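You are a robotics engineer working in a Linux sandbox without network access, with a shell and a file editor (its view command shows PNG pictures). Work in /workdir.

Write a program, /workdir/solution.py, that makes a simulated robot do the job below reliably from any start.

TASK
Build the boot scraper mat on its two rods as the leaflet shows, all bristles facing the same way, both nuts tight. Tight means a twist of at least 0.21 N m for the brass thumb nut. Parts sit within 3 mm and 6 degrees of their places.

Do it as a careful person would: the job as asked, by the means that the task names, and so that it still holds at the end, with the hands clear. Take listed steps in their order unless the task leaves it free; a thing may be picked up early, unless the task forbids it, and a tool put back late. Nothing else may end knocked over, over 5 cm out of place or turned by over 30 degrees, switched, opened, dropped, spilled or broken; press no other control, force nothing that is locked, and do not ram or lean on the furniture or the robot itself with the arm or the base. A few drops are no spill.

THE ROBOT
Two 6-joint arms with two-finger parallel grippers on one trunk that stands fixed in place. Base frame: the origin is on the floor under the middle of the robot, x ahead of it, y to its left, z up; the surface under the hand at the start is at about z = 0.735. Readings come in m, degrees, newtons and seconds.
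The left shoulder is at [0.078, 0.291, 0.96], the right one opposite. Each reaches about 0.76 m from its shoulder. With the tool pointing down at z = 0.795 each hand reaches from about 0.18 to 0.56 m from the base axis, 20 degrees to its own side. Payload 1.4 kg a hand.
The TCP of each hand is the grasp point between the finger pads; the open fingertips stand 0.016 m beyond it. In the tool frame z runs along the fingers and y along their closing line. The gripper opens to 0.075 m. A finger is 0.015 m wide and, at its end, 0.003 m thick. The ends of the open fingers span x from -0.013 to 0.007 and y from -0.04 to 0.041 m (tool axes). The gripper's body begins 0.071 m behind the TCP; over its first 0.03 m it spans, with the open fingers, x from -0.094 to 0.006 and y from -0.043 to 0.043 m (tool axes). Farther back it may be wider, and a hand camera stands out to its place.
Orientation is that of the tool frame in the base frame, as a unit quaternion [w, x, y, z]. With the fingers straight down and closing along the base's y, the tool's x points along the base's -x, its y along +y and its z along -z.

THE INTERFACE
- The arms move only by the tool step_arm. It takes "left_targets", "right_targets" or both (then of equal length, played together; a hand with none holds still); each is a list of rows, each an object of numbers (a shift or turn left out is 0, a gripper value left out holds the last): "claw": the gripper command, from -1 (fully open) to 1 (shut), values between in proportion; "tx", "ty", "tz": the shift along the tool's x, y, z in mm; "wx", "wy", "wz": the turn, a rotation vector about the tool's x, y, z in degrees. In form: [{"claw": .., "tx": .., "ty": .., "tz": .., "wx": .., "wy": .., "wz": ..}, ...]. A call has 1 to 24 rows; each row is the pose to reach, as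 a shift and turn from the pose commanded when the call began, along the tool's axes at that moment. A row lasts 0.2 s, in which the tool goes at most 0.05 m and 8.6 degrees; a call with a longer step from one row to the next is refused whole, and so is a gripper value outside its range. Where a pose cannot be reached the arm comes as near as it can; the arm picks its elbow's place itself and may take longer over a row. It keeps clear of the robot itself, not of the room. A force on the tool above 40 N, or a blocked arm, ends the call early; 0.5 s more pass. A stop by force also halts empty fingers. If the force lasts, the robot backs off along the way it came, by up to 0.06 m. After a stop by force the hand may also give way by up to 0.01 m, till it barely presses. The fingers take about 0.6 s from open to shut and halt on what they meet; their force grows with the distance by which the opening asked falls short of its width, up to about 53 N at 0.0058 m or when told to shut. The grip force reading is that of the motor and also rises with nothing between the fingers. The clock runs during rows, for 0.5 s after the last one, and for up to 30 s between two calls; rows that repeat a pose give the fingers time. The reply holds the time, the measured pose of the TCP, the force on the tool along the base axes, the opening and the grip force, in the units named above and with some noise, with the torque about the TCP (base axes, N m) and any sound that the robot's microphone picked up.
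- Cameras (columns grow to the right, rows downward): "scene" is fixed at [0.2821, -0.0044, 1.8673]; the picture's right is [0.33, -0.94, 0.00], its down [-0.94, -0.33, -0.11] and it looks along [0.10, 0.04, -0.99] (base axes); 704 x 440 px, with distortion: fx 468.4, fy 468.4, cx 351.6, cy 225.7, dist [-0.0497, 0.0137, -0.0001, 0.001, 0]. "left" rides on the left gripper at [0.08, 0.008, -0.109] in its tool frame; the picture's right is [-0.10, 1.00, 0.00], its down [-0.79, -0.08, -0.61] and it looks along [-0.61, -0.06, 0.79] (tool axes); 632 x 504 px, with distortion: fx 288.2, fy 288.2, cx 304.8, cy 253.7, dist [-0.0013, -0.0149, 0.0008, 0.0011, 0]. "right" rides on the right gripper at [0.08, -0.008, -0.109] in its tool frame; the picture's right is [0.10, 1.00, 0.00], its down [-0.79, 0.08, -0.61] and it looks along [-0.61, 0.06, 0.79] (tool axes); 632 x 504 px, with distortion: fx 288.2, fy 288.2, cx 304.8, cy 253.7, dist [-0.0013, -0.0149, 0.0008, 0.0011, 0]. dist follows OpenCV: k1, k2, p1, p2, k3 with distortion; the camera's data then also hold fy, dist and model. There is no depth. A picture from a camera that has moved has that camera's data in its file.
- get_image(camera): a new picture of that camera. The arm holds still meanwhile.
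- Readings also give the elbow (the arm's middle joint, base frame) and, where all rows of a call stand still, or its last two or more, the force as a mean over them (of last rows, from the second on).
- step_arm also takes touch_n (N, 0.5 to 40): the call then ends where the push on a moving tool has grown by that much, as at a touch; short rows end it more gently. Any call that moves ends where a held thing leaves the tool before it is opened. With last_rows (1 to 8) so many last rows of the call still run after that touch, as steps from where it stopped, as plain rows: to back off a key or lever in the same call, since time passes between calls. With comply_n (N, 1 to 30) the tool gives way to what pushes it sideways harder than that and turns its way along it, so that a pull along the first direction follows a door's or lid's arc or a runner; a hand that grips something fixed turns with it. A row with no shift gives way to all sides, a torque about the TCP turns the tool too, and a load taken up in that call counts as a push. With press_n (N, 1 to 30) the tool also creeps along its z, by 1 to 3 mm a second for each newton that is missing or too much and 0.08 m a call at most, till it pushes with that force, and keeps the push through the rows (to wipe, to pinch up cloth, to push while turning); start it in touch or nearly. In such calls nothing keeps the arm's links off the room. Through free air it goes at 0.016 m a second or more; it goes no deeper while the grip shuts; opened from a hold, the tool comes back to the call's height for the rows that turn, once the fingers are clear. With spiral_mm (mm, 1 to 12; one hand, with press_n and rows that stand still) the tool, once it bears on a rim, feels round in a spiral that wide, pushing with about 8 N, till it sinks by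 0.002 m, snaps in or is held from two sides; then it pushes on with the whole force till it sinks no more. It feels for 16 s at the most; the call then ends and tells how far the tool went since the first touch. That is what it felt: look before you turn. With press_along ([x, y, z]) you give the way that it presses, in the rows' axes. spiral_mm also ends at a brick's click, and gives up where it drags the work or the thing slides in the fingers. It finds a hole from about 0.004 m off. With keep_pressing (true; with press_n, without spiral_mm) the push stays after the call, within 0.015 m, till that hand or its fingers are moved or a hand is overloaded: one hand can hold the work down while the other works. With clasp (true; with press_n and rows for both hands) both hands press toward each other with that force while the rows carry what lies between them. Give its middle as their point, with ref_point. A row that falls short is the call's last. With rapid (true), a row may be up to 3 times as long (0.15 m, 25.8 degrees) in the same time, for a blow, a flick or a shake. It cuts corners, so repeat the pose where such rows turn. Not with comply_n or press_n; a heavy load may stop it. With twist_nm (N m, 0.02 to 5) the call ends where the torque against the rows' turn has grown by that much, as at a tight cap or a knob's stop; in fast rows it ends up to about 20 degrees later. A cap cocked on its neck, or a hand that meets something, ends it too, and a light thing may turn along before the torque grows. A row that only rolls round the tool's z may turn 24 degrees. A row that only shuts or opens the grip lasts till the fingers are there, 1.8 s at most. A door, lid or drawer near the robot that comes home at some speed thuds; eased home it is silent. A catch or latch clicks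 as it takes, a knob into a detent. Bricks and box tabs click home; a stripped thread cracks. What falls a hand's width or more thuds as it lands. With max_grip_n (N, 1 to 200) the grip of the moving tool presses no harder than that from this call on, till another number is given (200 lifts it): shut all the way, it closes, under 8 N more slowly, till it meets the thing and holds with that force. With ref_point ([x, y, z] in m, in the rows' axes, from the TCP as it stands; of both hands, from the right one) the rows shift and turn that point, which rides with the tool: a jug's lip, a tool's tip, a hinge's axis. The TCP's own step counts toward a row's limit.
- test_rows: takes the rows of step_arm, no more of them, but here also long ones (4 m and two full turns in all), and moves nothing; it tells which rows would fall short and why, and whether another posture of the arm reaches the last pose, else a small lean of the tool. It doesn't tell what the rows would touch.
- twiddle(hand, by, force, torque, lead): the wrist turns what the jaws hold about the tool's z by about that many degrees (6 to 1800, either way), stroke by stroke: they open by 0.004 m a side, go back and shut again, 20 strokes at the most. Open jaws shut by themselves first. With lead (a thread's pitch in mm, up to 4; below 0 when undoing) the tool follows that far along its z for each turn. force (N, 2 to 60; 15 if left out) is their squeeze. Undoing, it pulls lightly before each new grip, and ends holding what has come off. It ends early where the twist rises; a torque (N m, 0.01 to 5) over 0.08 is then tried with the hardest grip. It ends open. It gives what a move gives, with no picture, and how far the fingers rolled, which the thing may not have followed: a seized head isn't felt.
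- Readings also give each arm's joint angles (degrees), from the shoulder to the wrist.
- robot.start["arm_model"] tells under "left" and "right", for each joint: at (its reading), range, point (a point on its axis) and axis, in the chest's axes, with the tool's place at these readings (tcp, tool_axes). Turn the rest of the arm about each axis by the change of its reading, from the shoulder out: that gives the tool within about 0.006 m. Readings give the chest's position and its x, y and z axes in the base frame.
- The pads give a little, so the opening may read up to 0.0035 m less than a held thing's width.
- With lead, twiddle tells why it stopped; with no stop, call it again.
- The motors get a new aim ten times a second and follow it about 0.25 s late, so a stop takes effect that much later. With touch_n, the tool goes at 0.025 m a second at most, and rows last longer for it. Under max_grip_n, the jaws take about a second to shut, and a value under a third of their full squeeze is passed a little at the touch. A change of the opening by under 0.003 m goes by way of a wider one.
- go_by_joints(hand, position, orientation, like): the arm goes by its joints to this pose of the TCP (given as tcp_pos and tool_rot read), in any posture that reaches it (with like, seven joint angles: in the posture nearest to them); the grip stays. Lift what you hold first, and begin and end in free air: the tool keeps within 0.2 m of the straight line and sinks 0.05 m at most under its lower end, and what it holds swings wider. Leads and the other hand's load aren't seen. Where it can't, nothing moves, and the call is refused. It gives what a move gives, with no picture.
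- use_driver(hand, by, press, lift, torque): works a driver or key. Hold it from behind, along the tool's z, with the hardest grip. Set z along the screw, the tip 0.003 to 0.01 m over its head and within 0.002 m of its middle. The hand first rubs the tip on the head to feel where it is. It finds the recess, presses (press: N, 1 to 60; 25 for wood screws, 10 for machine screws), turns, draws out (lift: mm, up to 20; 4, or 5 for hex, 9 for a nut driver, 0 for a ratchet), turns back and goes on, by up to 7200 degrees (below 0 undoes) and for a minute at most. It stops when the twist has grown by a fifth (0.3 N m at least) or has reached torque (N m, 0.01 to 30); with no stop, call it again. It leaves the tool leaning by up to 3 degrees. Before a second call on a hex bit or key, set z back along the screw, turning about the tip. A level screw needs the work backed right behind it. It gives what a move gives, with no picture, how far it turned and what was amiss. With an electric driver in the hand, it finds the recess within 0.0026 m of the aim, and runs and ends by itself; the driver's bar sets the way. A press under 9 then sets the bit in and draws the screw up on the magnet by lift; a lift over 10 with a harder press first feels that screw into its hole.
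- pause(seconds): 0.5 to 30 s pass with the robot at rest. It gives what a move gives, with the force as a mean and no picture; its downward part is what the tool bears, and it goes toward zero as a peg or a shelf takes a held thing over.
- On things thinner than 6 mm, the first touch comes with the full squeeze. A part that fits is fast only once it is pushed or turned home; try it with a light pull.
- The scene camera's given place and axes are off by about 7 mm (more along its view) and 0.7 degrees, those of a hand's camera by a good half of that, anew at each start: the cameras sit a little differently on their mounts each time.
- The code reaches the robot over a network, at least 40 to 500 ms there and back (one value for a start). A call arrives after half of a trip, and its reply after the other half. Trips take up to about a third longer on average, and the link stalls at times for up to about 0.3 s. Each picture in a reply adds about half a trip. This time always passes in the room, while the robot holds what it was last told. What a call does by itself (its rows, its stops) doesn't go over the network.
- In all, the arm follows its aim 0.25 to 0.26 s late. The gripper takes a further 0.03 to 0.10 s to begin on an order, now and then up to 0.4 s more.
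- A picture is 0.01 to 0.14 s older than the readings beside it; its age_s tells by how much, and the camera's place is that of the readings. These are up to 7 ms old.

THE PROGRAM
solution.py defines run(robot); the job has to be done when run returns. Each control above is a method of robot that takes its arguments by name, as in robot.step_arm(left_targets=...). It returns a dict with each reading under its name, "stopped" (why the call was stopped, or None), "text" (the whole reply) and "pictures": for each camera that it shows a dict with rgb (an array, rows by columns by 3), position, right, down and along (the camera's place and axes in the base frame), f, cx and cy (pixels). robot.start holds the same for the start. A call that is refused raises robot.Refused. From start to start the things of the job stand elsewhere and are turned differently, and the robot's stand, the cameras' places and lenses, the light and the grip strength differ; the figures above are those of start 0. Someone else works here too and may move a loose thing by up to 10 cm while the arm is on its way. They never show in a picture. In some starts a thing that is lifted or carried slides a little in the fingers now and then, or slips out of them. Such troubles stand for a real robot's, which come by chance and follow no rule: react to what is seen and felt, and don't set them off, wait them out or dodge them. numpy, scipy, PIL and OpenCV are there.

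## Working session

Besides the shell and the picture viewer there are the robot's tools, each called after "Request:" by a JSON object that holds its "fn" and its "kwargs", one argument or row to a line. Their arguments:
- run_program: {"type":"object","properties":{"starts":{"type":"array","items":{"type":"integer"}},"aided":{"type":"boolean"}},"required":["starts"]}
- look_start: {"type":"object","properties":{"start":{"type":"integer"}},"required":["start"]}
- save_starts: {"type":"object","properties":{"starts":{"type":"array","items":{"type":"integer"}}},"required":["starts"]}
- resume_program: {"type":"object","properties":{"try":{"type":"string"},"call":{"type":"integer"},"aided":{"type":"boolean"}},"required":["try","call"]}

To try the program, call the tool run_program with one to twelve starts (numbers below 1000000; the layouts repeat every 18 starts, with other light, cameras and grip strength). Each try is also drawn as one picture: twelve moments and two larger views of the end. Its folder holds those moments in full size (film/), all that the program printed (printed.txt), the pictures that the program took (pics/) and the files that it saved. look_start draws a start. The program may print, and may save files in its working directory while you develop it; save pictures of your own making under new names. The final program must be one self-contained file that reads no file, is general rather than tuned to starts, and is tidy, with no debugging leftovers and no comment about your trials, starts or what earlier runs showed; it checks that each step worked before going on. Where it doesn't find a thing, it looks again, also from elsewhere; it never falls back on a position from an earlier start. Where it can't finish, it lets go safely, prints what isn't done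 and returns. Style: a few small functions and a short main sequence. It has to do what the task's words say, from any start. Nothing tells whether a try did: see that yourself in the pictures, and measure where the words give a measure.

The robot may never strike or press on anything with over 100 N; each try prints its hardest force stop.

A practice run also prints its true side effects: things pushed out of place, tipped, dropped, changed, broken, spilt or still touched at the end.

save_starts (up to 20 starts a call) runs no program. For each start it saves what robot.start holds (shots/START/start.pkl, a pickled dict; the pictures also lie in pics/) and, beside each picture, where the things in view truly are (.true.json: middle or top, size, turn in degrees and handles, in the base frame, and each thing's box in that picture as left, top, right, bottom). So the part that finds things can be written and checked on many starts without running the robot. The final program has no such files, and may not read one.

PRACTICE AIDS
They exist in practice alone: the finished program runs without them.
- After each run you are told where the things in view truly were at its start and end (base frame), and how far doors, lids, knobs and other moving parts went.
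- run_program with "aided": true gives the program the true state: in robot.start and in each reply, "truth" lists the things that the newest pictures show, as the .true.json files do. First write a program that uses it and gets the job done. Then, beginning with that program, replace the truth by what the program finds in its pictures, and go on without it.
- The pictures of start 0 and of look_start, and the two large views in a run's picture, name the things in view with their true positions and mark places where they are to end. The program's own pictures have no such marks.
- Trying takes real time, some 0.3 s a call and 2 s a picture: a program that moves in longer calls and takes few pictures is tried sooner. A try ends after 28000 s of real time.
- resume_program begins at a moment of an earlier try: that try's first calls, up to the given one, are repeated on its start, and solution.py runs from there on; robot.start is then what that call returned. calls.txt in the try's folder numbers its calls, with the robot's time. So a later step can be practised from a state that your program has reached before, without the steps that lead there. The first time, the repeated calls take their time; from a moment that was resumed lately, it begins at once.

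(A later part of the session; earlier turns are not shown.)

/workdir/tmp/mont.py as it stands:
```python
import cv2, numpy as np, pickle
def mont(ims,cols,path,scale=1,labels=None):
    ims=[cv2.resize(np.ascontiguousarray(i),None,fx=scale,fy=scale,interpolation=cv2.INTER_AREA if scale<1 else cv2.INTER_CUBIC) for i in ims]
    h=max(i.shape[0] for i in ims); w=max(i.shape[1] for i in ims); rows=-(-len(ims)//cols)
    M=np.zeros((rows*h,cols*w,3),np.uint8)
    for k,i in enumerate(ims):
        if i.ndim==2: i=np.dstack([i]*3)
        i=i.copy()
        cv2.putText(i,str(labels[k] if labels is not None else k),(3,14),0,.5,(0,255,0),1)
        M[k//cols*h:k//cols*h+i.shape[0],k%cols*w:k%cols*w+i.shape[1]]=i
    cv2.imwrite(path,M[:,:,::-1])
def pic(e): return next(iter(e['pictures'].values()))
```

```bash
cd /workdir && cat src/i_thread.py src/j_long.py tmp/x3.py tmp/mk.sh tmp/ed.py tmp/sh.py tmp/fake.py tmp/dev.py tmp/t4.py
```

```text
# ---------------------------------------------------------------- onto the rods

OVER_TIP = 0.007
TIPS = [Round((0, rod.middle[1], ROD_TOP - 0.0205), ROD_RADIUS, 0.02, 'any') for rod in RODS]


def over_rod(seat, height=OVER_TIP):
    return shift(*seat[:2, 3], ROD_TOP + height)


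def holes(kind):
    return np.array([(0, ROD_Y, 0), (0, -ROD_Y, 0)]) * kind.long


def looseness(kind, reach):
    """How far a part's pose may be off if its points may be off by reach."""
    return np.diag([reach, reach * (1 + kind.long), reach, (1200 - 700 * kind.long) * reach, 1200 * reach, 500 * reach * kind.long + 1e-6])


def watch(cell, arm, part, pose, helper=None):
    """Puts the arm's camera where it best tells a part's pose, alone or along with a helper's view."""
    joints, cameras = cell.viewpoints(arm, pose[:3, 3], 0.15 + 0.05 * part.kind.long, 0.4)
    free = np.flatnonzero(cell.gaps(arm, joints[:1200]) > 0.02)[:120]
    joints, cameras = np.vstack([arm.joints, joints[free]]), np.vstack([[arm.tool @ arm.model.mount], cameras[free]])
    other, loose, landmarks = np.vstack(arm.other.balls()), looseness(part.kind, 0.004), cell.landmarks()[-12:] + RODS

    def left(view):
        aim = view.behind(blocks_of(part.kind.shape, pose) + cell.part_blocks(part)).foresee(landmarks, np.eye(4), doubt(0.001, 0.001, 0.15, 0.15))
        return widened(view.behind(cell.screens(part)).foresee(part.kind.shape, pose, loose), carried(pose, aim))

    known, costs = loose if helper is None else left(helper), []
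    for angles, camera in zip(joints, cameras):
        alone = left(arm.view.but(pose=camera, balls=np.vstack([other, arm.balls(angles)[1]])))
        both, alone = (norm(spread, axis=1) @ [1, 1, 0.3, 3e-4, 3e-4, 1.6e-3] for spread in (narrowed(alone, known), alone))
        costs.append((both + 0.3 * alone) * (1 + 0.001 * norm(angles - arm.joints)))
    for best in np.argsort(costs)[:6]:
        path = cell.route(arm, joints[best])
        if path is not None:
            DEBUG('watch', arm.name, len(free), best, round(costs[best] * 1e3, 2), round(costs[0] * 1e3, 2), (cameras[best, :3, 3] - pose[:3, 3]).round(2), joints[best].round())
            return arm.follow(path) if best else None
    raise Failed('no place to watch from')


def look_at_rods(cell, arm):
    """A view whose camera is placed by the ends of the rods, as far as they show."""
    view = cell.look(arm)
    screened = view.behind([block for part in cell.parts for block in part.blocks()]).but(spread=EXACT)
    fit = refine([screened], TIPS, np.eye(4), view.spread, spans=(2, 1.5))
    DEBUG('rods', round(fit.support, 2), fit.shown, STEP(fit.pose))
    return view.corrected(fit, 0.0001) if fit.support > 0.5 else view


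def measure_held(cell, arm, views, reach):
    """Finds the held part in the views, within about reach of where it should be, and notes how it is held."""
    part = arm.load
    views = [view.behind(cell.screens(part)) for view in views]
    VIEWS('held', views, part.kind.name, part.pose)
    for reach, widths in ((reach, (3, 2)), (0.008, (8, 5, 3, 2))):
        fit = locate(views, part.kind.shape, part.pose, looseness(part.kind, reach), widths, 5)
        DEBUG('held', part.kind.name, round(fit.contrast, 2), (fit.met / (fit.shown + 1)).round(2), fit.shown.round(), STEP(inv(part.pose) @ fit.pose),
              'sd', (norm(fit.spread, axis=1) * MM).round(1), 'tilt', np.degrees(fit.pose[:2, 2]).round(1))
        SHOW('held', views, part.kind.shape, fit.pose, 0.16 if part.kind.long else 0.04)
        if fit.support > 0.45 and (fit.met > 0.35 * fit.shown - 2).all():
            part.pose, arm.hold = fit.pose, inv(arm.tool) @ fit.pose
            return
    raise Lost(f'the {part.kind.name} is not seen in the hand')


def upright(part, pose):
    """That pose, turned as the part is if that does not matter."""
    return pose if part.kind.long else pose @ turn(2, heading(part.pose))


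def offset_from(part, goal):
    """How far the mouths of a part's holes are from those of the goal pose, across the rods."""
    return norm((place(part.pose, holes(part.kind)) - place(goal, holes(part.kind)))[:, :2], axis=1).max()


def line_up(cell, arm, seat):
    """Brings the held part right over the rods' ends, as both cameras see it."""
    part = arm.load
    for attempt in range(6):
        measure_held(cell, arm, [look_at_rods(cell, arm), look_at_rods(cell, arm.other)], 0.0015 if attempt else 0.003)
        goal = upright(part, over_rod(seat))
        DEBUG('offset', round(offset_from(part, goal) * 1e3, 1), STEP(inv(goal) @ part.pose))
        if offset_from(part, goal) < 0.0008 + 0.00015 * attempt and abs(part.pose[2] - goal[2]) @ [1, 1, 0, 8] < 0.06:
            break
        arm.settle(arm.model.solve(goal @ inv(arm.hold)), 0.0009)
    return goal


def dip(arm, goal, depth):
    """Lowers the held part to that depth below the rods' ends.

    It begins with the shoulder alone: at this height that is straight down, and the other joints stay put."""
    radius = norm((inv(arm.model.stand) @ arm.load.pose)[:2, 3]) - 0.02
    entered = arm.joints + [0, np.degrees((arm.load.pose[2, 3] - ROD_TOP + 0.005) / radius), 0, 0, 0, 0]
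    return arm.follow([entered, arm.model.solve(shift(z=-OVER_TIP - depth) @ goal @ inv(arm.hold))], metres=0.003)


def lowest_heights(cell, arm, tools, seat, opening):
    """For tools that hold a part on its seat: how near to it each can come down from over the rods, or infinity."""
    heights, going = np.full(len(tools), np.inf), np.arange(len(tools))
    top = ROD_TOP - seat[2, 3]
    for height in np.r_[top + 0.035, top + 0.015, np.arange(0, top - 0.008, 0.004)[::-1]]:
        if len(going):
            merits = reach_merit(cell, arm, tools[going], [height], opening=opening, cargo=NOTHING)
            going = going[merits > 0.002]
            heights[going] = height if height < top else np.inf
    return heights


# ---------------------------------------------------------------- long parts: from above into a level hand

BACK = shift(z=-0.055)


def top_grips(kind):
    """Tool poses for taking a long part from above, beside its middle."""
    return np.array([shift(0.018 - kind.width / 2, y) @ turn(2, yaw) @ pinch(kind, lean)
                     for y in (-0.075, -0.05, 0.05, 0.075) for yaw in (90, -90) for lean in (0, 15, 30)])


def side_grips(kind):
    """Tool poses for holding a long part from the front, one finger on top and one below."""
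    return np.array([shift(0.002, y, kind.height / 2) @ pointing(yaw, 90) @ turn(2, roll) @ shift(z=-0.011)
                     for y in (-0.035, -0.02, 0.02, 0.035) for yaw in range(-50, 51, 10) for roll in (90, -90)])


def meeting_pose(cell, giver, part, top, side):
    """Where a long part can pass from a grip from above to the other hand's grip from the front, or None."""
    taker, count = giver.other, 3000
    poses = turn(2, RNG.uniform(-180, 180, count)) @ turn(1, RNG.uniform(-20, 40, count)) @ turn(0, RNG.uniform(-20, 20, count))
    poses[:, :3, 3] = RNG.uniform((-0.2, -0.25, 0.07), (-0.05, 0.25, 0.3), (count, 3))
    ways = [(arm, [arm.model.solve(poses @ grip @ step) for step in (np.eye(4), BACK)]) for arm, grip in ((giver, top), (taker, side))]
    room = np.min([arm.model.room(joints) for arm, way in ways for joints in way], axis=0)
    merits = np.minimum(room, 20) / 200 - poses[:, 2, 3] + 0.3 * poses[:, 2, 2] - 0.3 * norm(poses[:, :2, 3] - part.pose[:2, 3], axis=1)
    best = [k for k in np.argsort(-merits) if room[k] > 8][:150]
    for (arm, way), cargo in zip(ways, (place_balls(inv(top), part.balls()), NOTHING)):
        for joints, load in zip(way, (cargo, NOTHING)):
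            if len(best):
                best = np.array(best)[cell.gaps(arm, joints[best], 0.06, load, [part], alone=True) > 0.02]
    for k in best:
        if gap_to_balls(*(np.vstack(arm.balls(way[0][k], 0.06)) for arm, way in ways)) > 0.028:
            return poses[k]
    return None


def plan_long(cell, kind, seat):
    """A grasp from above of a long part, the other hand's grip, and where the two meet."""
    sides = side_grips(kind)
    choices = []
    for arm in cell.arms:
        heights = lowest_heights(cell, arm.other, seat @ sides, seat, kind.height + 0.008)
        swivel = abs(arm.other.model.solve(over_rod(seat) @ sides)[:, 4])
        costs = heights + 0.0002 * swivel + 0.0002 * abs(np.degrees(np.arcsin(sides[:, 1, 2])))
        grasps = [grasp for part in cell.loose(kind) for grasp in rate_grips(cell, arm, part, top_grips(kind))[:12]]
        for grasp, k, flip in product(grasps, np.argsort(costs)[:10], (0,) if kind is BAR else (0, 180)):
            top = turn(2, flip) @ grasp.grip
            apart = top[1, 3] - sides[k][1, 3]
            if np.isfinite(heights[k]) and abs(apart) > 0.06 and gap_to_balls(
                    *(place_balls(grip, hand_balls(0.06)) for grip in (top, sides[k]))) > 0.03:
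                choices.append((costs[k] - 8 * grasp.merit + 0.3 * abs(top[1, 3]), grasp, flip, sides[k]))
    for _, grasp, flip, side in sorted(choices, key=lambda choice: choice[0])[:40]:
        meeting = meeting_pose(cell, grasp.arm, grasp.part, turn(2, flip) @ grasp.grip, side)
        if meeting is not None:
            grasp.part.pose = grasp.part.pose @ turn(2, flip)
            return grasp._replace(grip=turn(2, flip) @ grasp.grip), side, meeting
    raise Failed(f'no {kind.name} can be brought to the rods')


def hand_over(cell, giver, side, meeting):
    """Passes the long part to the other hand."""
    taker, part = giver.other, giver.load
    cell.travel(giver, giver.model.solve(meeting @ inv(giver.hold)))
    taker.open(0.06)
    cell.travel(taker, taker.model.solve(part.pose @ side @ BACK), settle=True)
    measure_held(cell, giver, [cell.look(giver), cell.look(taker)], 0.003)
    stopped = taker.follow(taker.way_to(part.pose @ side), metres=0.01)
    DEBUG('at side', STEP(inv(part.pose @ side) @ taker.tool))
    if stopped or not close_on(taker, part, part.kind.height):
        raise Failed('the other hand did not get hold of the part')
    let_go(giver, part.kind.width + 0.025)
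    giver.follow(giver.way_to(giver.tool @ BACK), metres=0.015)


def both(cell, arm): return [look_at_rods(cell, arm), look_at_rods(cell, arm.other)]


def try_long(cell, kind, z):
    seat = shift(z=z)
    grasp, side, meeting = plan_long(cell, kind, seat)
    DEBUG('plan', grasp.arm.name, grasp.merit, STEP(grasp.grip), STEP(side), STEP(meeting))
    cell.park(grasp.arm.other)
    pick(cell, grasp)
    hand_over(cell, grasp.arm, side, meeting)
    arm, part = grasp.arm.other, grasp.part
    CHECKPOINT(cell, 'handed')
    cell.travel(arm, arm.model.solve(over_rod(seat, 0.025) @ inv(arm.hold)), settle=True)
    watch(cell, arm.other, part, part.pose, cell.snap(arm))
    for attempt in range(3):
        goal = line_up(cell, arm, seat)
        dip(arm, goal, 0.018)
        DEBUG('after dip', STEP(inv(goal) @ part.pose))
        measure_held(cell, arm, both(cell, arm), 0.002)
        DEBUG('seen', STEP(inv(goal) @ part.pose))
        if part.pose[2, 3] < ROD_TOP - 0.006:
            break
        arm.settle(arm.model.solve(goal @ inv(arm.hold)))
    else:
        raise Failed('not on')
    tool = seat @ inv(arm.hold)
    height = min(lowest_heights(cell, arm, tool[None], seat, kind.height + 0.008)[0], part.pose[2, 3] - z)
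    DEBUG('height', height)
    low = shift(z=height) @ tool
    arm.follow(arm.way_to(low, shift(z=part.pose[2, 3] - z) @ tool), metres=0.01)
    DEBUG('low', STEP(inv(seat) @ part.pose))
    measure_held(cell, arm, both(cell, arm), 0.003)
    let_go(arm, kind.height + 0.008)
    arm.follow(arm.way_to(low @ BACK, low), metres=0.01)
    part.pose = seat
    views = [view.behind(cell.screens(part)) for view in both(cell, arm)]
    VIEWS('seated', views, kind.name, seat)
    fit = locate(views, kind.shape, seat, doubt(0.001, 0.003, 1, 0.3), (5, 3, 2), 3)
    SHOW('seated', views, kind.shape, fit.pose, 0.16)
    DEBUG('seated', fit.support, STEP(inv(seat) @ fit.pose))
    part.placed = True
    print(kind.name, 'on', round(fit.support, 2), STEP(inv(seat) @ fit.pose))


def nut_test(cell):
    arm, seat = cell.arms[1], shift(0, -ROD_Y, 0.204)
    grasp = max((g for p in cell.loose(NUT) for g in rate_grips(cell, arm, p, round_grips(NUT, [42]))[:1]), key=lambda g: g.merit)
    cell.park(arm.other)
    pick(cell, grasp)
    part = grasp.part
    yaws = np.arange(-180, 180, 5)
    grip = pinch(NUT, 42)
    part.pose = part.pose @ grasp.grip @ inv(grip); arm.hold = inv(arm.tool) @ part.pose
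    ok = arm.model.room(arm.model.solve(over_rod(seat) @ turn(2, yaws) @ inv(arm.hold))) > 10
    first, last = yaws[ok].max(), yaws[ok].min()
    DEBUG('yaws', first, last)
    cell.travel(arm, arm.model.solve(over_rod(seat, 0.02) @ turn(2, first) @ inv(arm.hold)), settle=True)
    watch(cell, arm.other, part, part.pose, cell.snap(arm))
    goal = line_up(cell, arm, seat)
    CHECKPOINT(cell, 'nut lined up')
    def see(tag):
        DEBUG(tag, 'read', STEP(inv(over_rod(seat, 0)) @ part.pose))
        measure_held(cell, arm, both(cell, arm), 0.002)
        DEBUG(tag, 'seen', STEP(inv(over_rod(seat, 0)) @ part.pose))
    dip(arm, goal, 0.014)
    see('dipped')
    for a, b in ((first, first - 60), (first - 60, last)):
        arm.follow(arm.model.solve(over_rod(seat, -0.014) @ turn(2, np.linspace(a, b, 12)) @ inv(arm.hold)))
        see('turned')
    arm.follow(arm.model.solve(over_rod(seat, 0.006) @ turn(2, last) @ inv(arm.hold)), metres=0.003)
    see('pulled')


def run(robot):
    cell = Cell(COUNTED(robot))
    views = calibrate(cell)
    VIEWS('survey', views)
    take_stock(cell, views)
    del views
    CHECKPOINT(cell, 'survey')
    x, y = (cell.arms[0].model.fixture @ to_pose(cell.arms[0].model.terms[STAND]))[:2, 3]
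    print([sum(p.kind is k for p in cell.parts) for k in KINDS], x, y)
    if abs(x - 0.476) < 0.02 and abs(y + 0.035) < 0.02:
        nut_test(cell)
    else:
        try_long(cell, BAR, 0.018)
        try_long(cell, SLAT, 0.04)
#!/bin/bash
cd /workdir; cat src/[a-y]*.py "$@" > solution.py && python3 -m py_compile solution.py && wc -l solution.py

def sub(p,*pairs):
    p='/workdir/src/'+p if '/' not in p else p
    s=open(p).read()
    for a,b in pairs:
        assert a in s,(p,a[:70]); s=s.replace(a,b)
    open(p,'w').write(s)
def cut(p,a,b,new):
    p='/workdir/src/'+p if '/' not in p else p
    s=open(p).read(); i=s.index(a); j=s.index(b,i) if b else len(s); open(p,'w').write(s[:i]+new+s[j:])
import sys,cv2,glob; sys.path.insert(0,'/workdir/tmp')
from mont import *
cols,scale=int(sys.argv[1]),float(sys.argv[2]); F=sys.argv[3:]
mont([cv2.imread(f)[:,:,::-1] for f in F],cols,'/workdir/tmp/a.png',scale,[f.split('/')[-1] for f in F])
from dev import *
TR=pickle.load(open('tmp/truth.pkl','rb'))
class Fake:
    """kinematic stand-in: the arm is where it is told"""
    def __init__(s,start):
        s.start=pickle.load(open(f'shots/{start}/start.pkl','rb')); s.pose={h:read_pose(s.start,h) for h in('left','right')}; s.w={'left':.075,'right':.075}; s.t=0; s.n=0; s.held={'left':0,'right':0}
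    def reply(s):
        r={'stopped':None,'text':'','t':s.t}
        for h,T in s.pose.items(): r.update({h+'_tcp_pos':T[:3,3],h+'_tool_rot':np.roll(Rotation.from_matrix(T[:3,:3]).as_quat(),1),h+'_grip_width':s.w[h],h+'_contact_force':[0,0,0]})
        return r
    def step_arm(s,**k):
        for h in s.pose:
            rows=k.get(h+'_targets')
            if rows:
                assert len(rows)<=24
                P=to_pose([[0]*6]+[[r[x]/(1e3 if x[0]=='t' else 1) for x in ROW_KEYS] for r in rows]); d=to_step(inv(P[:-1])@P[1:])
                assert norm(d[:,:3],axis=1).max()<.05 and norm(d[:,3:],axis=1).max()<8.6,d
                s.pose[h]=s.pose[h]@P[-1]; s.w[h]=max(.0375*(1-rows[-1]['claw']),s.held[h]); s.t+=.2*len(rows)+.6; s.n+=1
        return s.reply()
def fake_cell(start):
    robot=Fake(start); cell=Cell(robot); x0,y0,ts=TR[start]
    for a in cell.arms: a.model.fixture=shift(x0,y0,.747)
    K={'bar':BAR,'slat':SLAT,'spacer':SPACER,'washer':WASHER}
    for t in ts:
        k=K[t['name'].split()[-1]]; T=shift(t['centre'][0]-x0,t['centre'][1]-y0)@turn(2,t['yaw']+90)@shift(.005*(k is BAR))
        cell.parts.append(Part(k,resting(k,T)))
    return cell
import sys,pickle,time,glob; sys.path.insert(0,'/workdir/tmp')
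from mont import mont,pic
for _f in sorted(glob.glob('/workdir/src/[a-y]*.py')): exec(compile(open(_f).read(),_f,'exec'))
np.set_printoptions(suppress=True,linewidth=180,precision=4)
def draw(view,items,scale=1,crop=None,flip=False):
    im=cv2.resize(view.picture['rgb'],None,fx=scale,fy=scale,interpolation=cv2.INTER_CUBIC)
    for shape,pose in items:
        e,_=view.edges(shape,pose)
        for u,v in (view.project(place(pose,e.points))+.5)*scale-.5: cv2.circle(im,(int(round(u*16)),int(round(v*16))),10 if scale<3 else 16,(0,255,0),-1,cv2.LINE_AA,4)
    if crop is not None:
        u,v=(view.project(np.array(crop[0]))*scale).astype(int); r=int(crop[1]*scale); u=int(np.clip(u,0,im.shape[1])); v=int(np.clip(v,0,im.shape[0])); im=np.pad(im,((r,r),(r,r),(0,0)))[v:v+2*r,u:u+2*r]
    return im[::-1,::-1] if flip else im
def loadviews(f,spread=None):
    d=pickle.load(open(f,'rb')); V=[]
    for x in d[0]:
        v=View(*x[:5]); V.append(v)
        if len(x)>5: v.spread=x[5]
        elif spread is not None: v.spread=spread
    return (V,)+tuple(d[1:])
def sends(r):
    f=open(f'runs/{r}/sends.pkl','rb'); out=[]
    while True:
        try: out.append(pickle.load(f))
        except EOFError: return out
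from fake import *
import dev
for s in map(int,sys.argv[1:]):
    cell=fake_cell(s); cell.unseen=[]
    z=BASE_TOP; print('layout',s,np.round(TR[s][:2],2))
    for kind in (BAR,SPACER,SLAT,SPACER,BAR,SPACER,SLAT,SPACER,BAR,SLAT):
        if kind.long:
            t=time.time(); seat=shift(z=z)
            try: g,side,meet=plan_long(cell,kind,seat)
            except Failed as e: print('  FAIL',e); p=cell.loose(kind)[0]
            else:
                p=g.part; h=lowest_heights(cell,g.arm.other,(seat@side)[None],seat,kind.height+.008)
                print('  ',kind.name[:4],g.arm.name,'merit %.4f'%g.merit,'top y %.3f'%g.grip[1,3],'side y %.3f yaw %.0f'%(side[1,3],np.degrees(np.arcsin(side[1,2]))),'drop',h,'meet',STEP(meet),'%.1fs'%(time.time()-t))
            p.pose=seat; p.placed=True
        else:
            for y in (ROD_Y,-ROD_Y): p=cell.loose(kind)[0]; p.pose=shift(0,y,z); p.placed=True
        z+=kind.height
```

View /workdir/runs/010_start0/film.png

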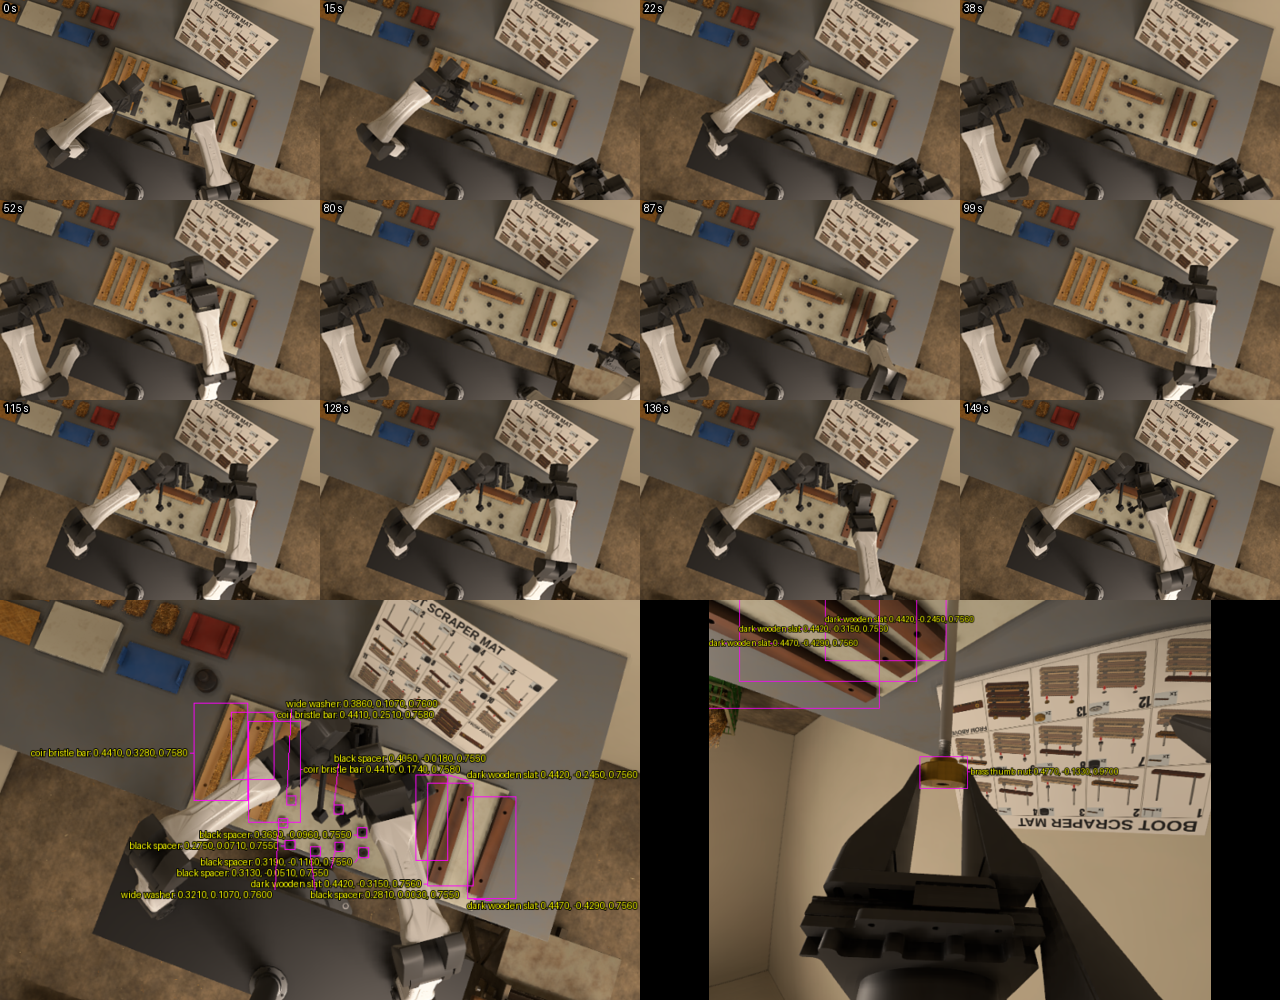

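```bash
cd /workdir && sed -n '/CHECKPOINT .* survey/,$p' runs/010_start0/debug.txt | cut -c1-230 | grep -v show; ls runs/010_start0
```

```text
[33 80s c25] CHECKPOINT 33 survey
[34 81s c26]    send r 1  err [-1.   0.3  0.2] F [-0.2, 0.3, -0.1] M [0.0, 0.0, -0.03] w 0.047 
[35 84s c26]    send r 12  err [1.5 0.8 2.6] F [0.9, -0.3, -0.9] M [0.03, -0.02, 0.02] w 0.047 
[36 86s c26]    send r 6  err [2.1 0.2 3.9] F [-0.8, 0.6, 0.5] M [0.03, -0.01, -0.03] w 0.047 
[36 86s c26]    settle [1.6 1.3 0.3] [-0.23 -0.27  0.28  0.02  0.    0.04]
[37 86s c26] lying nut 0.56 0.8 [66.] [-5.2 -2.   2.5 -0.1 -0.4  0. ]
[38 89s c26]    send r 6  err [3.6 0.8 2.6] F [0.4, 0.0, 0.1] M [-0.01, 0.08, -0.07] w 0.047 
[38 89s c26]    settle [0.1 0.7 1.3] [ 0.1   0.27 -0.07 -0.02  0.    0.11]
[38 89s c26] at grasp [ 1.3  0.5  0.6  0.   0.1 -0. ] dz -1.3
[39 90s c26]    send r 1 {'max_grip_n': 200} err [3.8 0.2 3. ] F [-0.5, -0.5, 0.5] M [-0.01, -0.05, -0.03] w 0.0282 
[39 90s c26] closed nut 0.0282 53.3
[40 93s c26]    send r 9  err [-4.5  1.1 -7.6] F [-1.2, 0.2, -1.3] M [-0.01, 0.0, 0.02] w 0.0282 
[40 93s c26] yaws 90 -45
[41 99s c26]    send r 24  err [-2.2  0.  -0.4] F [-2.2, -0.2, -2.0] M [0.0, 0.03, 0.0] w 0.0282 
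[42 100s c26]    send r 1  err [-2.4 -0.4 -1. ] F [-1.4, 0.2, -0.9] M [0.0, -0.02, -0.01] w 0.0282 
[42 100s c26]    settle [1.6 0.9 1.5] [ 0.19 -0.25  0.47 -0.07 -0.72  0.27]
[43 101s c26]    send r 1  err [-1.  -0.3  0.8] F [-4.0, -1.0, -1.4] M [-0.03, -0.03, 0.0] w 0.0282 
[43 101s c26]    settle [0.  0.6 0.5] [ 0.01  0.1  -0.36  0.37 -0.24 -0.1 ]
[44 101s c28] watch left 120 68 2.02 5.78 [-0.12  0.14  0.05] [-30.  29. -10.  24. -18. -46.]
[45 108s c28]    send l 19  err [-1.2  3.5  2.2] F [-1.3, -0.1, -0.5] M [0.04, -0.03, -0.01] w 0.075 
[46 108s c28] fix right 0.8 0.77 [219.] [ 2.5 -3.1 -0.7 -0.5 -0.3 -0.3] sd [0.1 0.6 0.3 0.1 0.1 0.1]
[46 108s c29] rods 0.63 [48.] [ 0.  -0.1  0.   0.  -0.   0. ]
[47 108s c29] fix left 0.87 0.83 [170.] [-1.1 -5.9  1.4 -0.5  0.2 -0.1] sd [0.1 0.2 0.2 0.1 0.  0.1]
[47 108s c29] rods 0.68 [95.] [ 0.1  0.  -0.  -0.   0.   0. ]
[47 108s c29] held nut 0.49 [0.6  0.62] [53. 50.] [ 0.4 -0.  -0.5 -2.3  0.3  0. ] sd [0.4 0.3 0.2 0.7 0.6 0. ] tilt [-2.3  0.5]
[47 108s c29] offset 0.4 [-0.2 -0.3 13.2 -2.3  0.5  0. ]
[48 112s c29]    send r 3  err [-1.6  0.5  1.5] F [-1.4, -0.3, -2.4] M [-0.06, 0.01, 0.0] w 0.0282 
[48 112s c29]    settle [0.8 0.2 1.3] [-0.01 -0.18  0.04  0.16  0.17 -0.26]
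[49 113s c29]    send r 1  err [0.7 2.  0.4] F [1.8, 0.3, 0.6] M [0.05, 0.0, 0.03] w 0.0282 
[49 113s c29]    settle [3.1 1.6 1.8] [ 0.16  0.41 -0.25 -0.68 -0.11  0.26]
[50 114s c29]    send r 1  err [ 1.   0.7 -4.4] F [1.2, 0.0, -0.9] M [-0.01, -0.01, -0.01] w 0.0282 
[50 114s c29]    settle [1.8 0.4 3.4] [-0.02  0.38  0.1   0.39  0.05 -0.07]
[51 115s c29]    send r 1  err [-1.7  1.2 -4.7] F [2.0, 0.6, -1.0] M [0.01, 0.01, 0.02] w 0.0282 
[51 115s c29]    settle [0.9 1.5 0.4] [ 0.15  0.15 -0.29 -0.11  0.03  0.16]
[52 116s c29]    send r 1  err [-0.   1.5 -3.5] F [2.4, -0.1, 0.7] M [-0.01, 0.03, -0.01] w 0.0282 
[52 116s c29]    settle [2.3 1.  3.3] [-0.1   0.05  0.62  0.12  0.08 -0.04]
[53 116s c29] fix right 0.82 0.77 [223.] [ 1.1 -1.   0.3 -0.  -0.  -0.2] sd [0.1 0.6 0.3 0.1 0.1 0.1]
[53 116s c29] rods 0.7 [59.] [-0.  -0.1  0.   0.   0.  -0. ]
[54 116s c30] fix left 0.89 0.85 [163.] [-1.1 -3.   0.5 -0.3  0.1 -0.1] sd [0.1 0.2 0.2 0.1 0.  0.1]
[54 116s c30] rods 0.66 [93.] [ 0.  -0.1  0.1 -0.   0.   0. ]
[54 116s c30] held nut 0.5 [0.61 0.56] [53. 49.] [ 0.8  0.2 -0.9  0.1 -0.2  0. ] sd [0.4 0.3 0.2 0.7 0.6 0. ] tilt [ 0.8 -0.2]
[54 116s c30] offset 2.6 [-0.3  2.6 -4.1  0.8 -0.2  0. ]
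[55 119s c30]    send r 1  err [ 0.6  0.7 -4.4] F [-0.6, 0.0, -1.6] M [-0.01, -0.01, 0.02] w 0.0282 
[55 119s c30]    settle [0.1 1.1 0.3] [ 0.11  0.14 -0.15  0.    0.06  0.08]
[56 120s c30]    send r 1  err [ 1.4  1.6 -1.6] F [1.5, 1.6, 0.1] M [0.01, -0.01, -0.01] w 0.0282 
[56 120s c30]    settle [0.7 0.9 1.3] [-0.15 -0.01  0.31 -0.28  0.05 -0.19]
[57 121s c30]    send r 1  err [ 0.2 -0.4  1.9] F [-0.8, -0.8, -1.9] M [-0.03, 0.02, 0.0] w 0.0282 
[57 121s c30]    settle [0.2 0.5 3.5] [ 0.07  0.14 -1.05  0.86 -0.03  0.05]
[58 122s c30]    send r 1  err [ 1.   0.6 -1.4] F [1.4, 1.0, -0.4] M [-0.03, 0.01, -0.01] w 0.0282 
[58 122s c30]    settle [1.2 0.4 0.4] [-0.12  0.06  0.02 -0.21  0.1  -0.1 ]
[59 123s c30]    send r 1  err [ 1.4  0.3 -2.5] F [0.5, -0.4, -0.9] M [-0.01, -0.02, 0.02] w 0.0282 
[59 123s c30]    settle [0.2 0.5 0.2] [ 0.07 -0.04  0.09 -0.1  -0.03  0.05]
[60 123s c30] fix right 0.77 0.76 [221.] [-0.5 -0.2 -0.5  0.1  0.1 -0. ] sd [0.1 0.6 0.3 0.1 0.1 0.1]
[60 123s c30] rods 0.52 [55.] [-0.1 -0.1 -0.1  0.   0.  -0. ]
[61 123s c30] fix left 0.88 0.84 [168.] [-0.5 -1.8  0.1 -0.2  0.1 -0. ] sd [0.1 0.2 0.2 0.1 0.  0.1]
[61 123s c31] rods 0.66 [92.] [ 0.1  0.  -0.1 -0.   0.   0. ]
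[61 123s c31] held nut 0.46 [0.61 0.74] [52. 49.] [ 0.8 -0.5  0.9 -0.1 -0.6  0. ] sd [0.4 0.3 0.2 0.7 0.6 0. ] tilt [-0.1 -0.6]
[61 123s c31] offset 1.3 [ 1.2 -0.3  0.7 -0.1 -0.6 -0. ]
[62 126s c31]    send r 1  err [-0.3 -0.5  1. ] F [-0.3, -0.2, -0.4] M [0.03, 0.04, 0.0] w 0.0282 
[62 126s c31]    settle [0.1 0.3 0.3] [-0.07  0.03  0.03  0.07  0.09 -0.19]
[63 126s c31] fix right 0.76 0.77 [224.] [-0.7 -0.1 -0.5  0.   0.1  0. ] sd [0.1 0.6 0.3 0.1 0.1 0.1]
[63 126s c31] rods 0.57 [59.] [ 0.1 -0.1 -0.   0.   0.  -0. ]
[64 126s c31] fix left 0.88 0.84 [167.] [-0.3 -1.3  0.  -0.1  0.1 -0. ] sd [0.1 0.2 0.2 0.1 0.  0.1]
[64 126s c31] rods 0.63 [92.] [ 0.1  0.1 -0.   0.  -0.   0. ]
[64 126s c31] held nut 0.45 [0.65 0.73] [52. 49.] [ 0.3  0.3  0.5 -0.2 -0.3 -0. ] sd [0.4 0.3 0.2 0.8 0.6 0. ] tilt [-0.2 -0.4]
[64 126s c32] offset 0.4 [-0.   0.4  0.3 -0.2 -0.4 -0. ]
[65 128s c32]    send l 1  err [-1.2  2.6  2.4] F [-0.8, 0.8, 0.0] M [-0.01, -0.03, 0.03] w 0.075 
[65 128s c32] CHECKPOINT 65 nut lined up
[66 131s c32]    send r 9  err [ 0.5  0.5 10.6] F [1.5, -0.6, 3.9] M [-0.08, 0.01, 0.0] w 0.0282 
[66 131s c32] dipped read [-0.1  1.  -3.  -0.5 -1.3 90.3]
[67 131s c32] fix right 0.74 0.77 [230.] [-1.2  0.5 -0.3  0.   0.1  0.1] sd [0.1 0.6 0.4 0.1 0.1 0.1]
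[67 131s c32] rods 0.49 [56.] [ 0.  -0.1 -0.1  0.   0.  -0. ]
[68 131s c32] fix left 0.92 0.84 [157.] [-0.2 -0.8  0.1 -0.1  0.   0. ] sd [0.1 0.2 0.2 0.1 0.  0.1]
[68 131s c32] rods 0.67 [80.] [ 0.1  0.   0.  -0.   0.   0. ]
[68 131s c32] held nut 0.53 [0.6  0.69] [53. 50.] [-1.8 -0.  -0.4 -0.2  0.9  0. ] sd [0.6 0.4 0.3 0.7 0.6 0. ] tilt [-1.3  0.3]
[68 131s c32] dipped seen [-0.  -0.8 -3.4 -1.3 -0.7 90.3]
[69 136s c32]    send r 14  err [ 3.2 -0.1 10.9] F [0.6, -0.6, 2.3] M [-0.09, 0.04, 0.06] w 0.0283 
[69 136s c32] turned read [ 2.8  0.4 -2.5 -0.  -1.9 30.3]
[70 136s c33] fix right 0.63 0.78 [244.] [-0.3  0.2  0.1  0.1  0.   0.1] sd [0.2 0.3 0.3 0.1 0.1 0.1]
[70 136s c33] rods 0.6 [86.] [-0.  -0.4 -0.   0.  -0.   0. ]
[71 136s c33] fix left 0.64 0.74 [158.] [ 0.7  0.4 -1.   0.   0.1  0.1] sd [0.2 0.2 0.3 0.1 0.1 0.1]
[71 136s c33] rods 0.31 [79.] [ 0.6  0.1 -0.1 -0.1  0.   0. ]
[71 136s c33] held nut 0.4 [0.81 0.96] [54. 24.] [-0.8  0.7  0.2  0.7  1.8 -0. ] sd [0.4 0.3 0.3 0.7 0.5 0. ] tilt [ 0.  -0.2]
[71 136s c33] turned seen [ 1.8  0.6 -2.3  0.2 -0.  30.3]
[72 144s c33]    send r 24  err [ 0.5 -4.6 11.8] F [-0.4, -0.3, 0.5] M [-0.29, -0.01, 0.01] w 0.0283 
[73 145s c33]    send r 1  err [ 0.4 -4.5 11.9] F [-1.1, -0.7, 0.4] M [-0.28, 0.01, -0.01] w 0.0283 
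[73 145s c33] turned read [  1.6  -3.9  -2.2  -0.6  -2.  -44.2]
[74 145s c33] fix right 0.74 0.8 [68.] [ 0.8 -2.4  0.7 -0.1 -0.2 -0.2] sd [0.6 0.6 0.7 0.1 0.1 0.1]
[74 145s c33] rods 0.79 [38.] [-0.1 -0.2 -0.1  0.  -0.  -0. ]
[75 145s c33] fix left 0.43 0.69 [91.] [-0.6 -0.9  0.7 -0.1  0.  -0. ] sd [0.3 0.3 0.3 0.1 0.1 0.1]
[75 145s c34] rods 0.34 [70.] [ 0.9 -0.1  0.2 -0.  -0.1  0.1]
[75 145s c34] held nut 0.36 [0.8  0.86] [62. 53.] [-2.7  1.3 -0.3  0.3  1.9  0. ] sd [1.  0.2 0.5 0.6 0.5 0. ] tilt [-0.4 -0.3]
[75 145s c34] turned seen [  0.6  -1.1  -2.5   0.4  -0.3 -44.2]
[76 148s c34]    send r 3  err [-1.2 -0.1 -4.3] F [-1.1, -1.1, -5.5] M [-0.01, -0.12, 0.06] w 0.0283 
[76 148s c34] pulled read [ -0.7   0.9   1.6   0.    0.1 -45.1]
[77 148s c34] fix right 0.83 0.78 [70.] [ 0.7 -1.1  0.7 -0.  -0.2 -0.1] sd [0.6 0.5 0.7 0.1 0.1 0.1]
[77 148s c34] rods 0.81 [41.] [-0.1 -0.1  0.1  0.  -0.  -0. ]
[78 148s c34] fix left 0.49 0.67 [79.] [ 1.6 -3.   1.4 -0.3 -0.3 -0.2] sd [0.3 0.4 0.4 0.1 0.1 0.1]
[78 148s c34] rods 0.38 [44.] [ 0.2  0.1  0.3  0.  -0.  -0. ]
[78 148s c34] held nut 0.3 [0.85 0.86] [60. 41.] [-1.2 -0.4 -0.1  0.6 -0.  -0. ] sd [1.1 0.2 0.5 0.6 0.5 0. ] tilt [-0.3 -0.5]
[78 148s c34] pulled seen [ -1.8   1.5   1.4   0.6  -0.1 -45.1]
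calls.txt
debug.txt
film
film.png
pics
printed.txt
sends.pkl
solution.py
state33.pkl
state65.pkl
v001_4_first.jpg
v002_6_first.jpg
v003_30_fix.jpg
v004_32_fix.jpg
v005_32_fix.jpg
v006_32_fix.jpg
v007_37_lying.jpg
v008_47_held.jpg
v009_54_held.jpg
v010_61_held.jpg
v011_64_held.jpg
v012_68_held.jpg
v013_71_held.jpg
v014_75_fix.jpg
v015_75_held.jpg
v016_78_fix.jpg
v017_78_held.jpg
w32_survey.pkl
w37_lying.pkl
w47_held.pkl
w54_held.pkl
w61_held.pkl
w64_held.pkl
w68_held.pkl
w71_held.pkl
w75_held.pkl
w78_held.pkl
```

```bash
cd /workdir && python3 tmp/sh.py 2 0.62 runs/010_start0/v011*.jpg runs/010_start0/v012*.jpg runs/010_start0/v013*.jpg runs/010_start0/v015*.jpg runs/010_start0/v017*.jpg; tail -22 runs/010_start0/calls.txt | cut -c1-200
```

```text
57 120.8 s step_arm
58 121.9 s step_arm
59 123.0 s step_arm
60 123.3 s get_image
61 124.0 s get_image
62 125.7 s step_arm
63 126.0 s get_image
64 126.7 s get_image
65 128.3 s step_arm
66 130.9 s step_arm
67 131.3 s get_image
68 132.0 s get_image
69 136.3 s step_arm
70 136.7 s get_image
71 137.5 s get_image
72 143.7 s step_arm
73 144.7 s step_arm
74 145.2 s get_image
75 145.8 s get_image
76 147.8 s step_arm
77 148.1 s get_image
78 148.8 s get_image
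```

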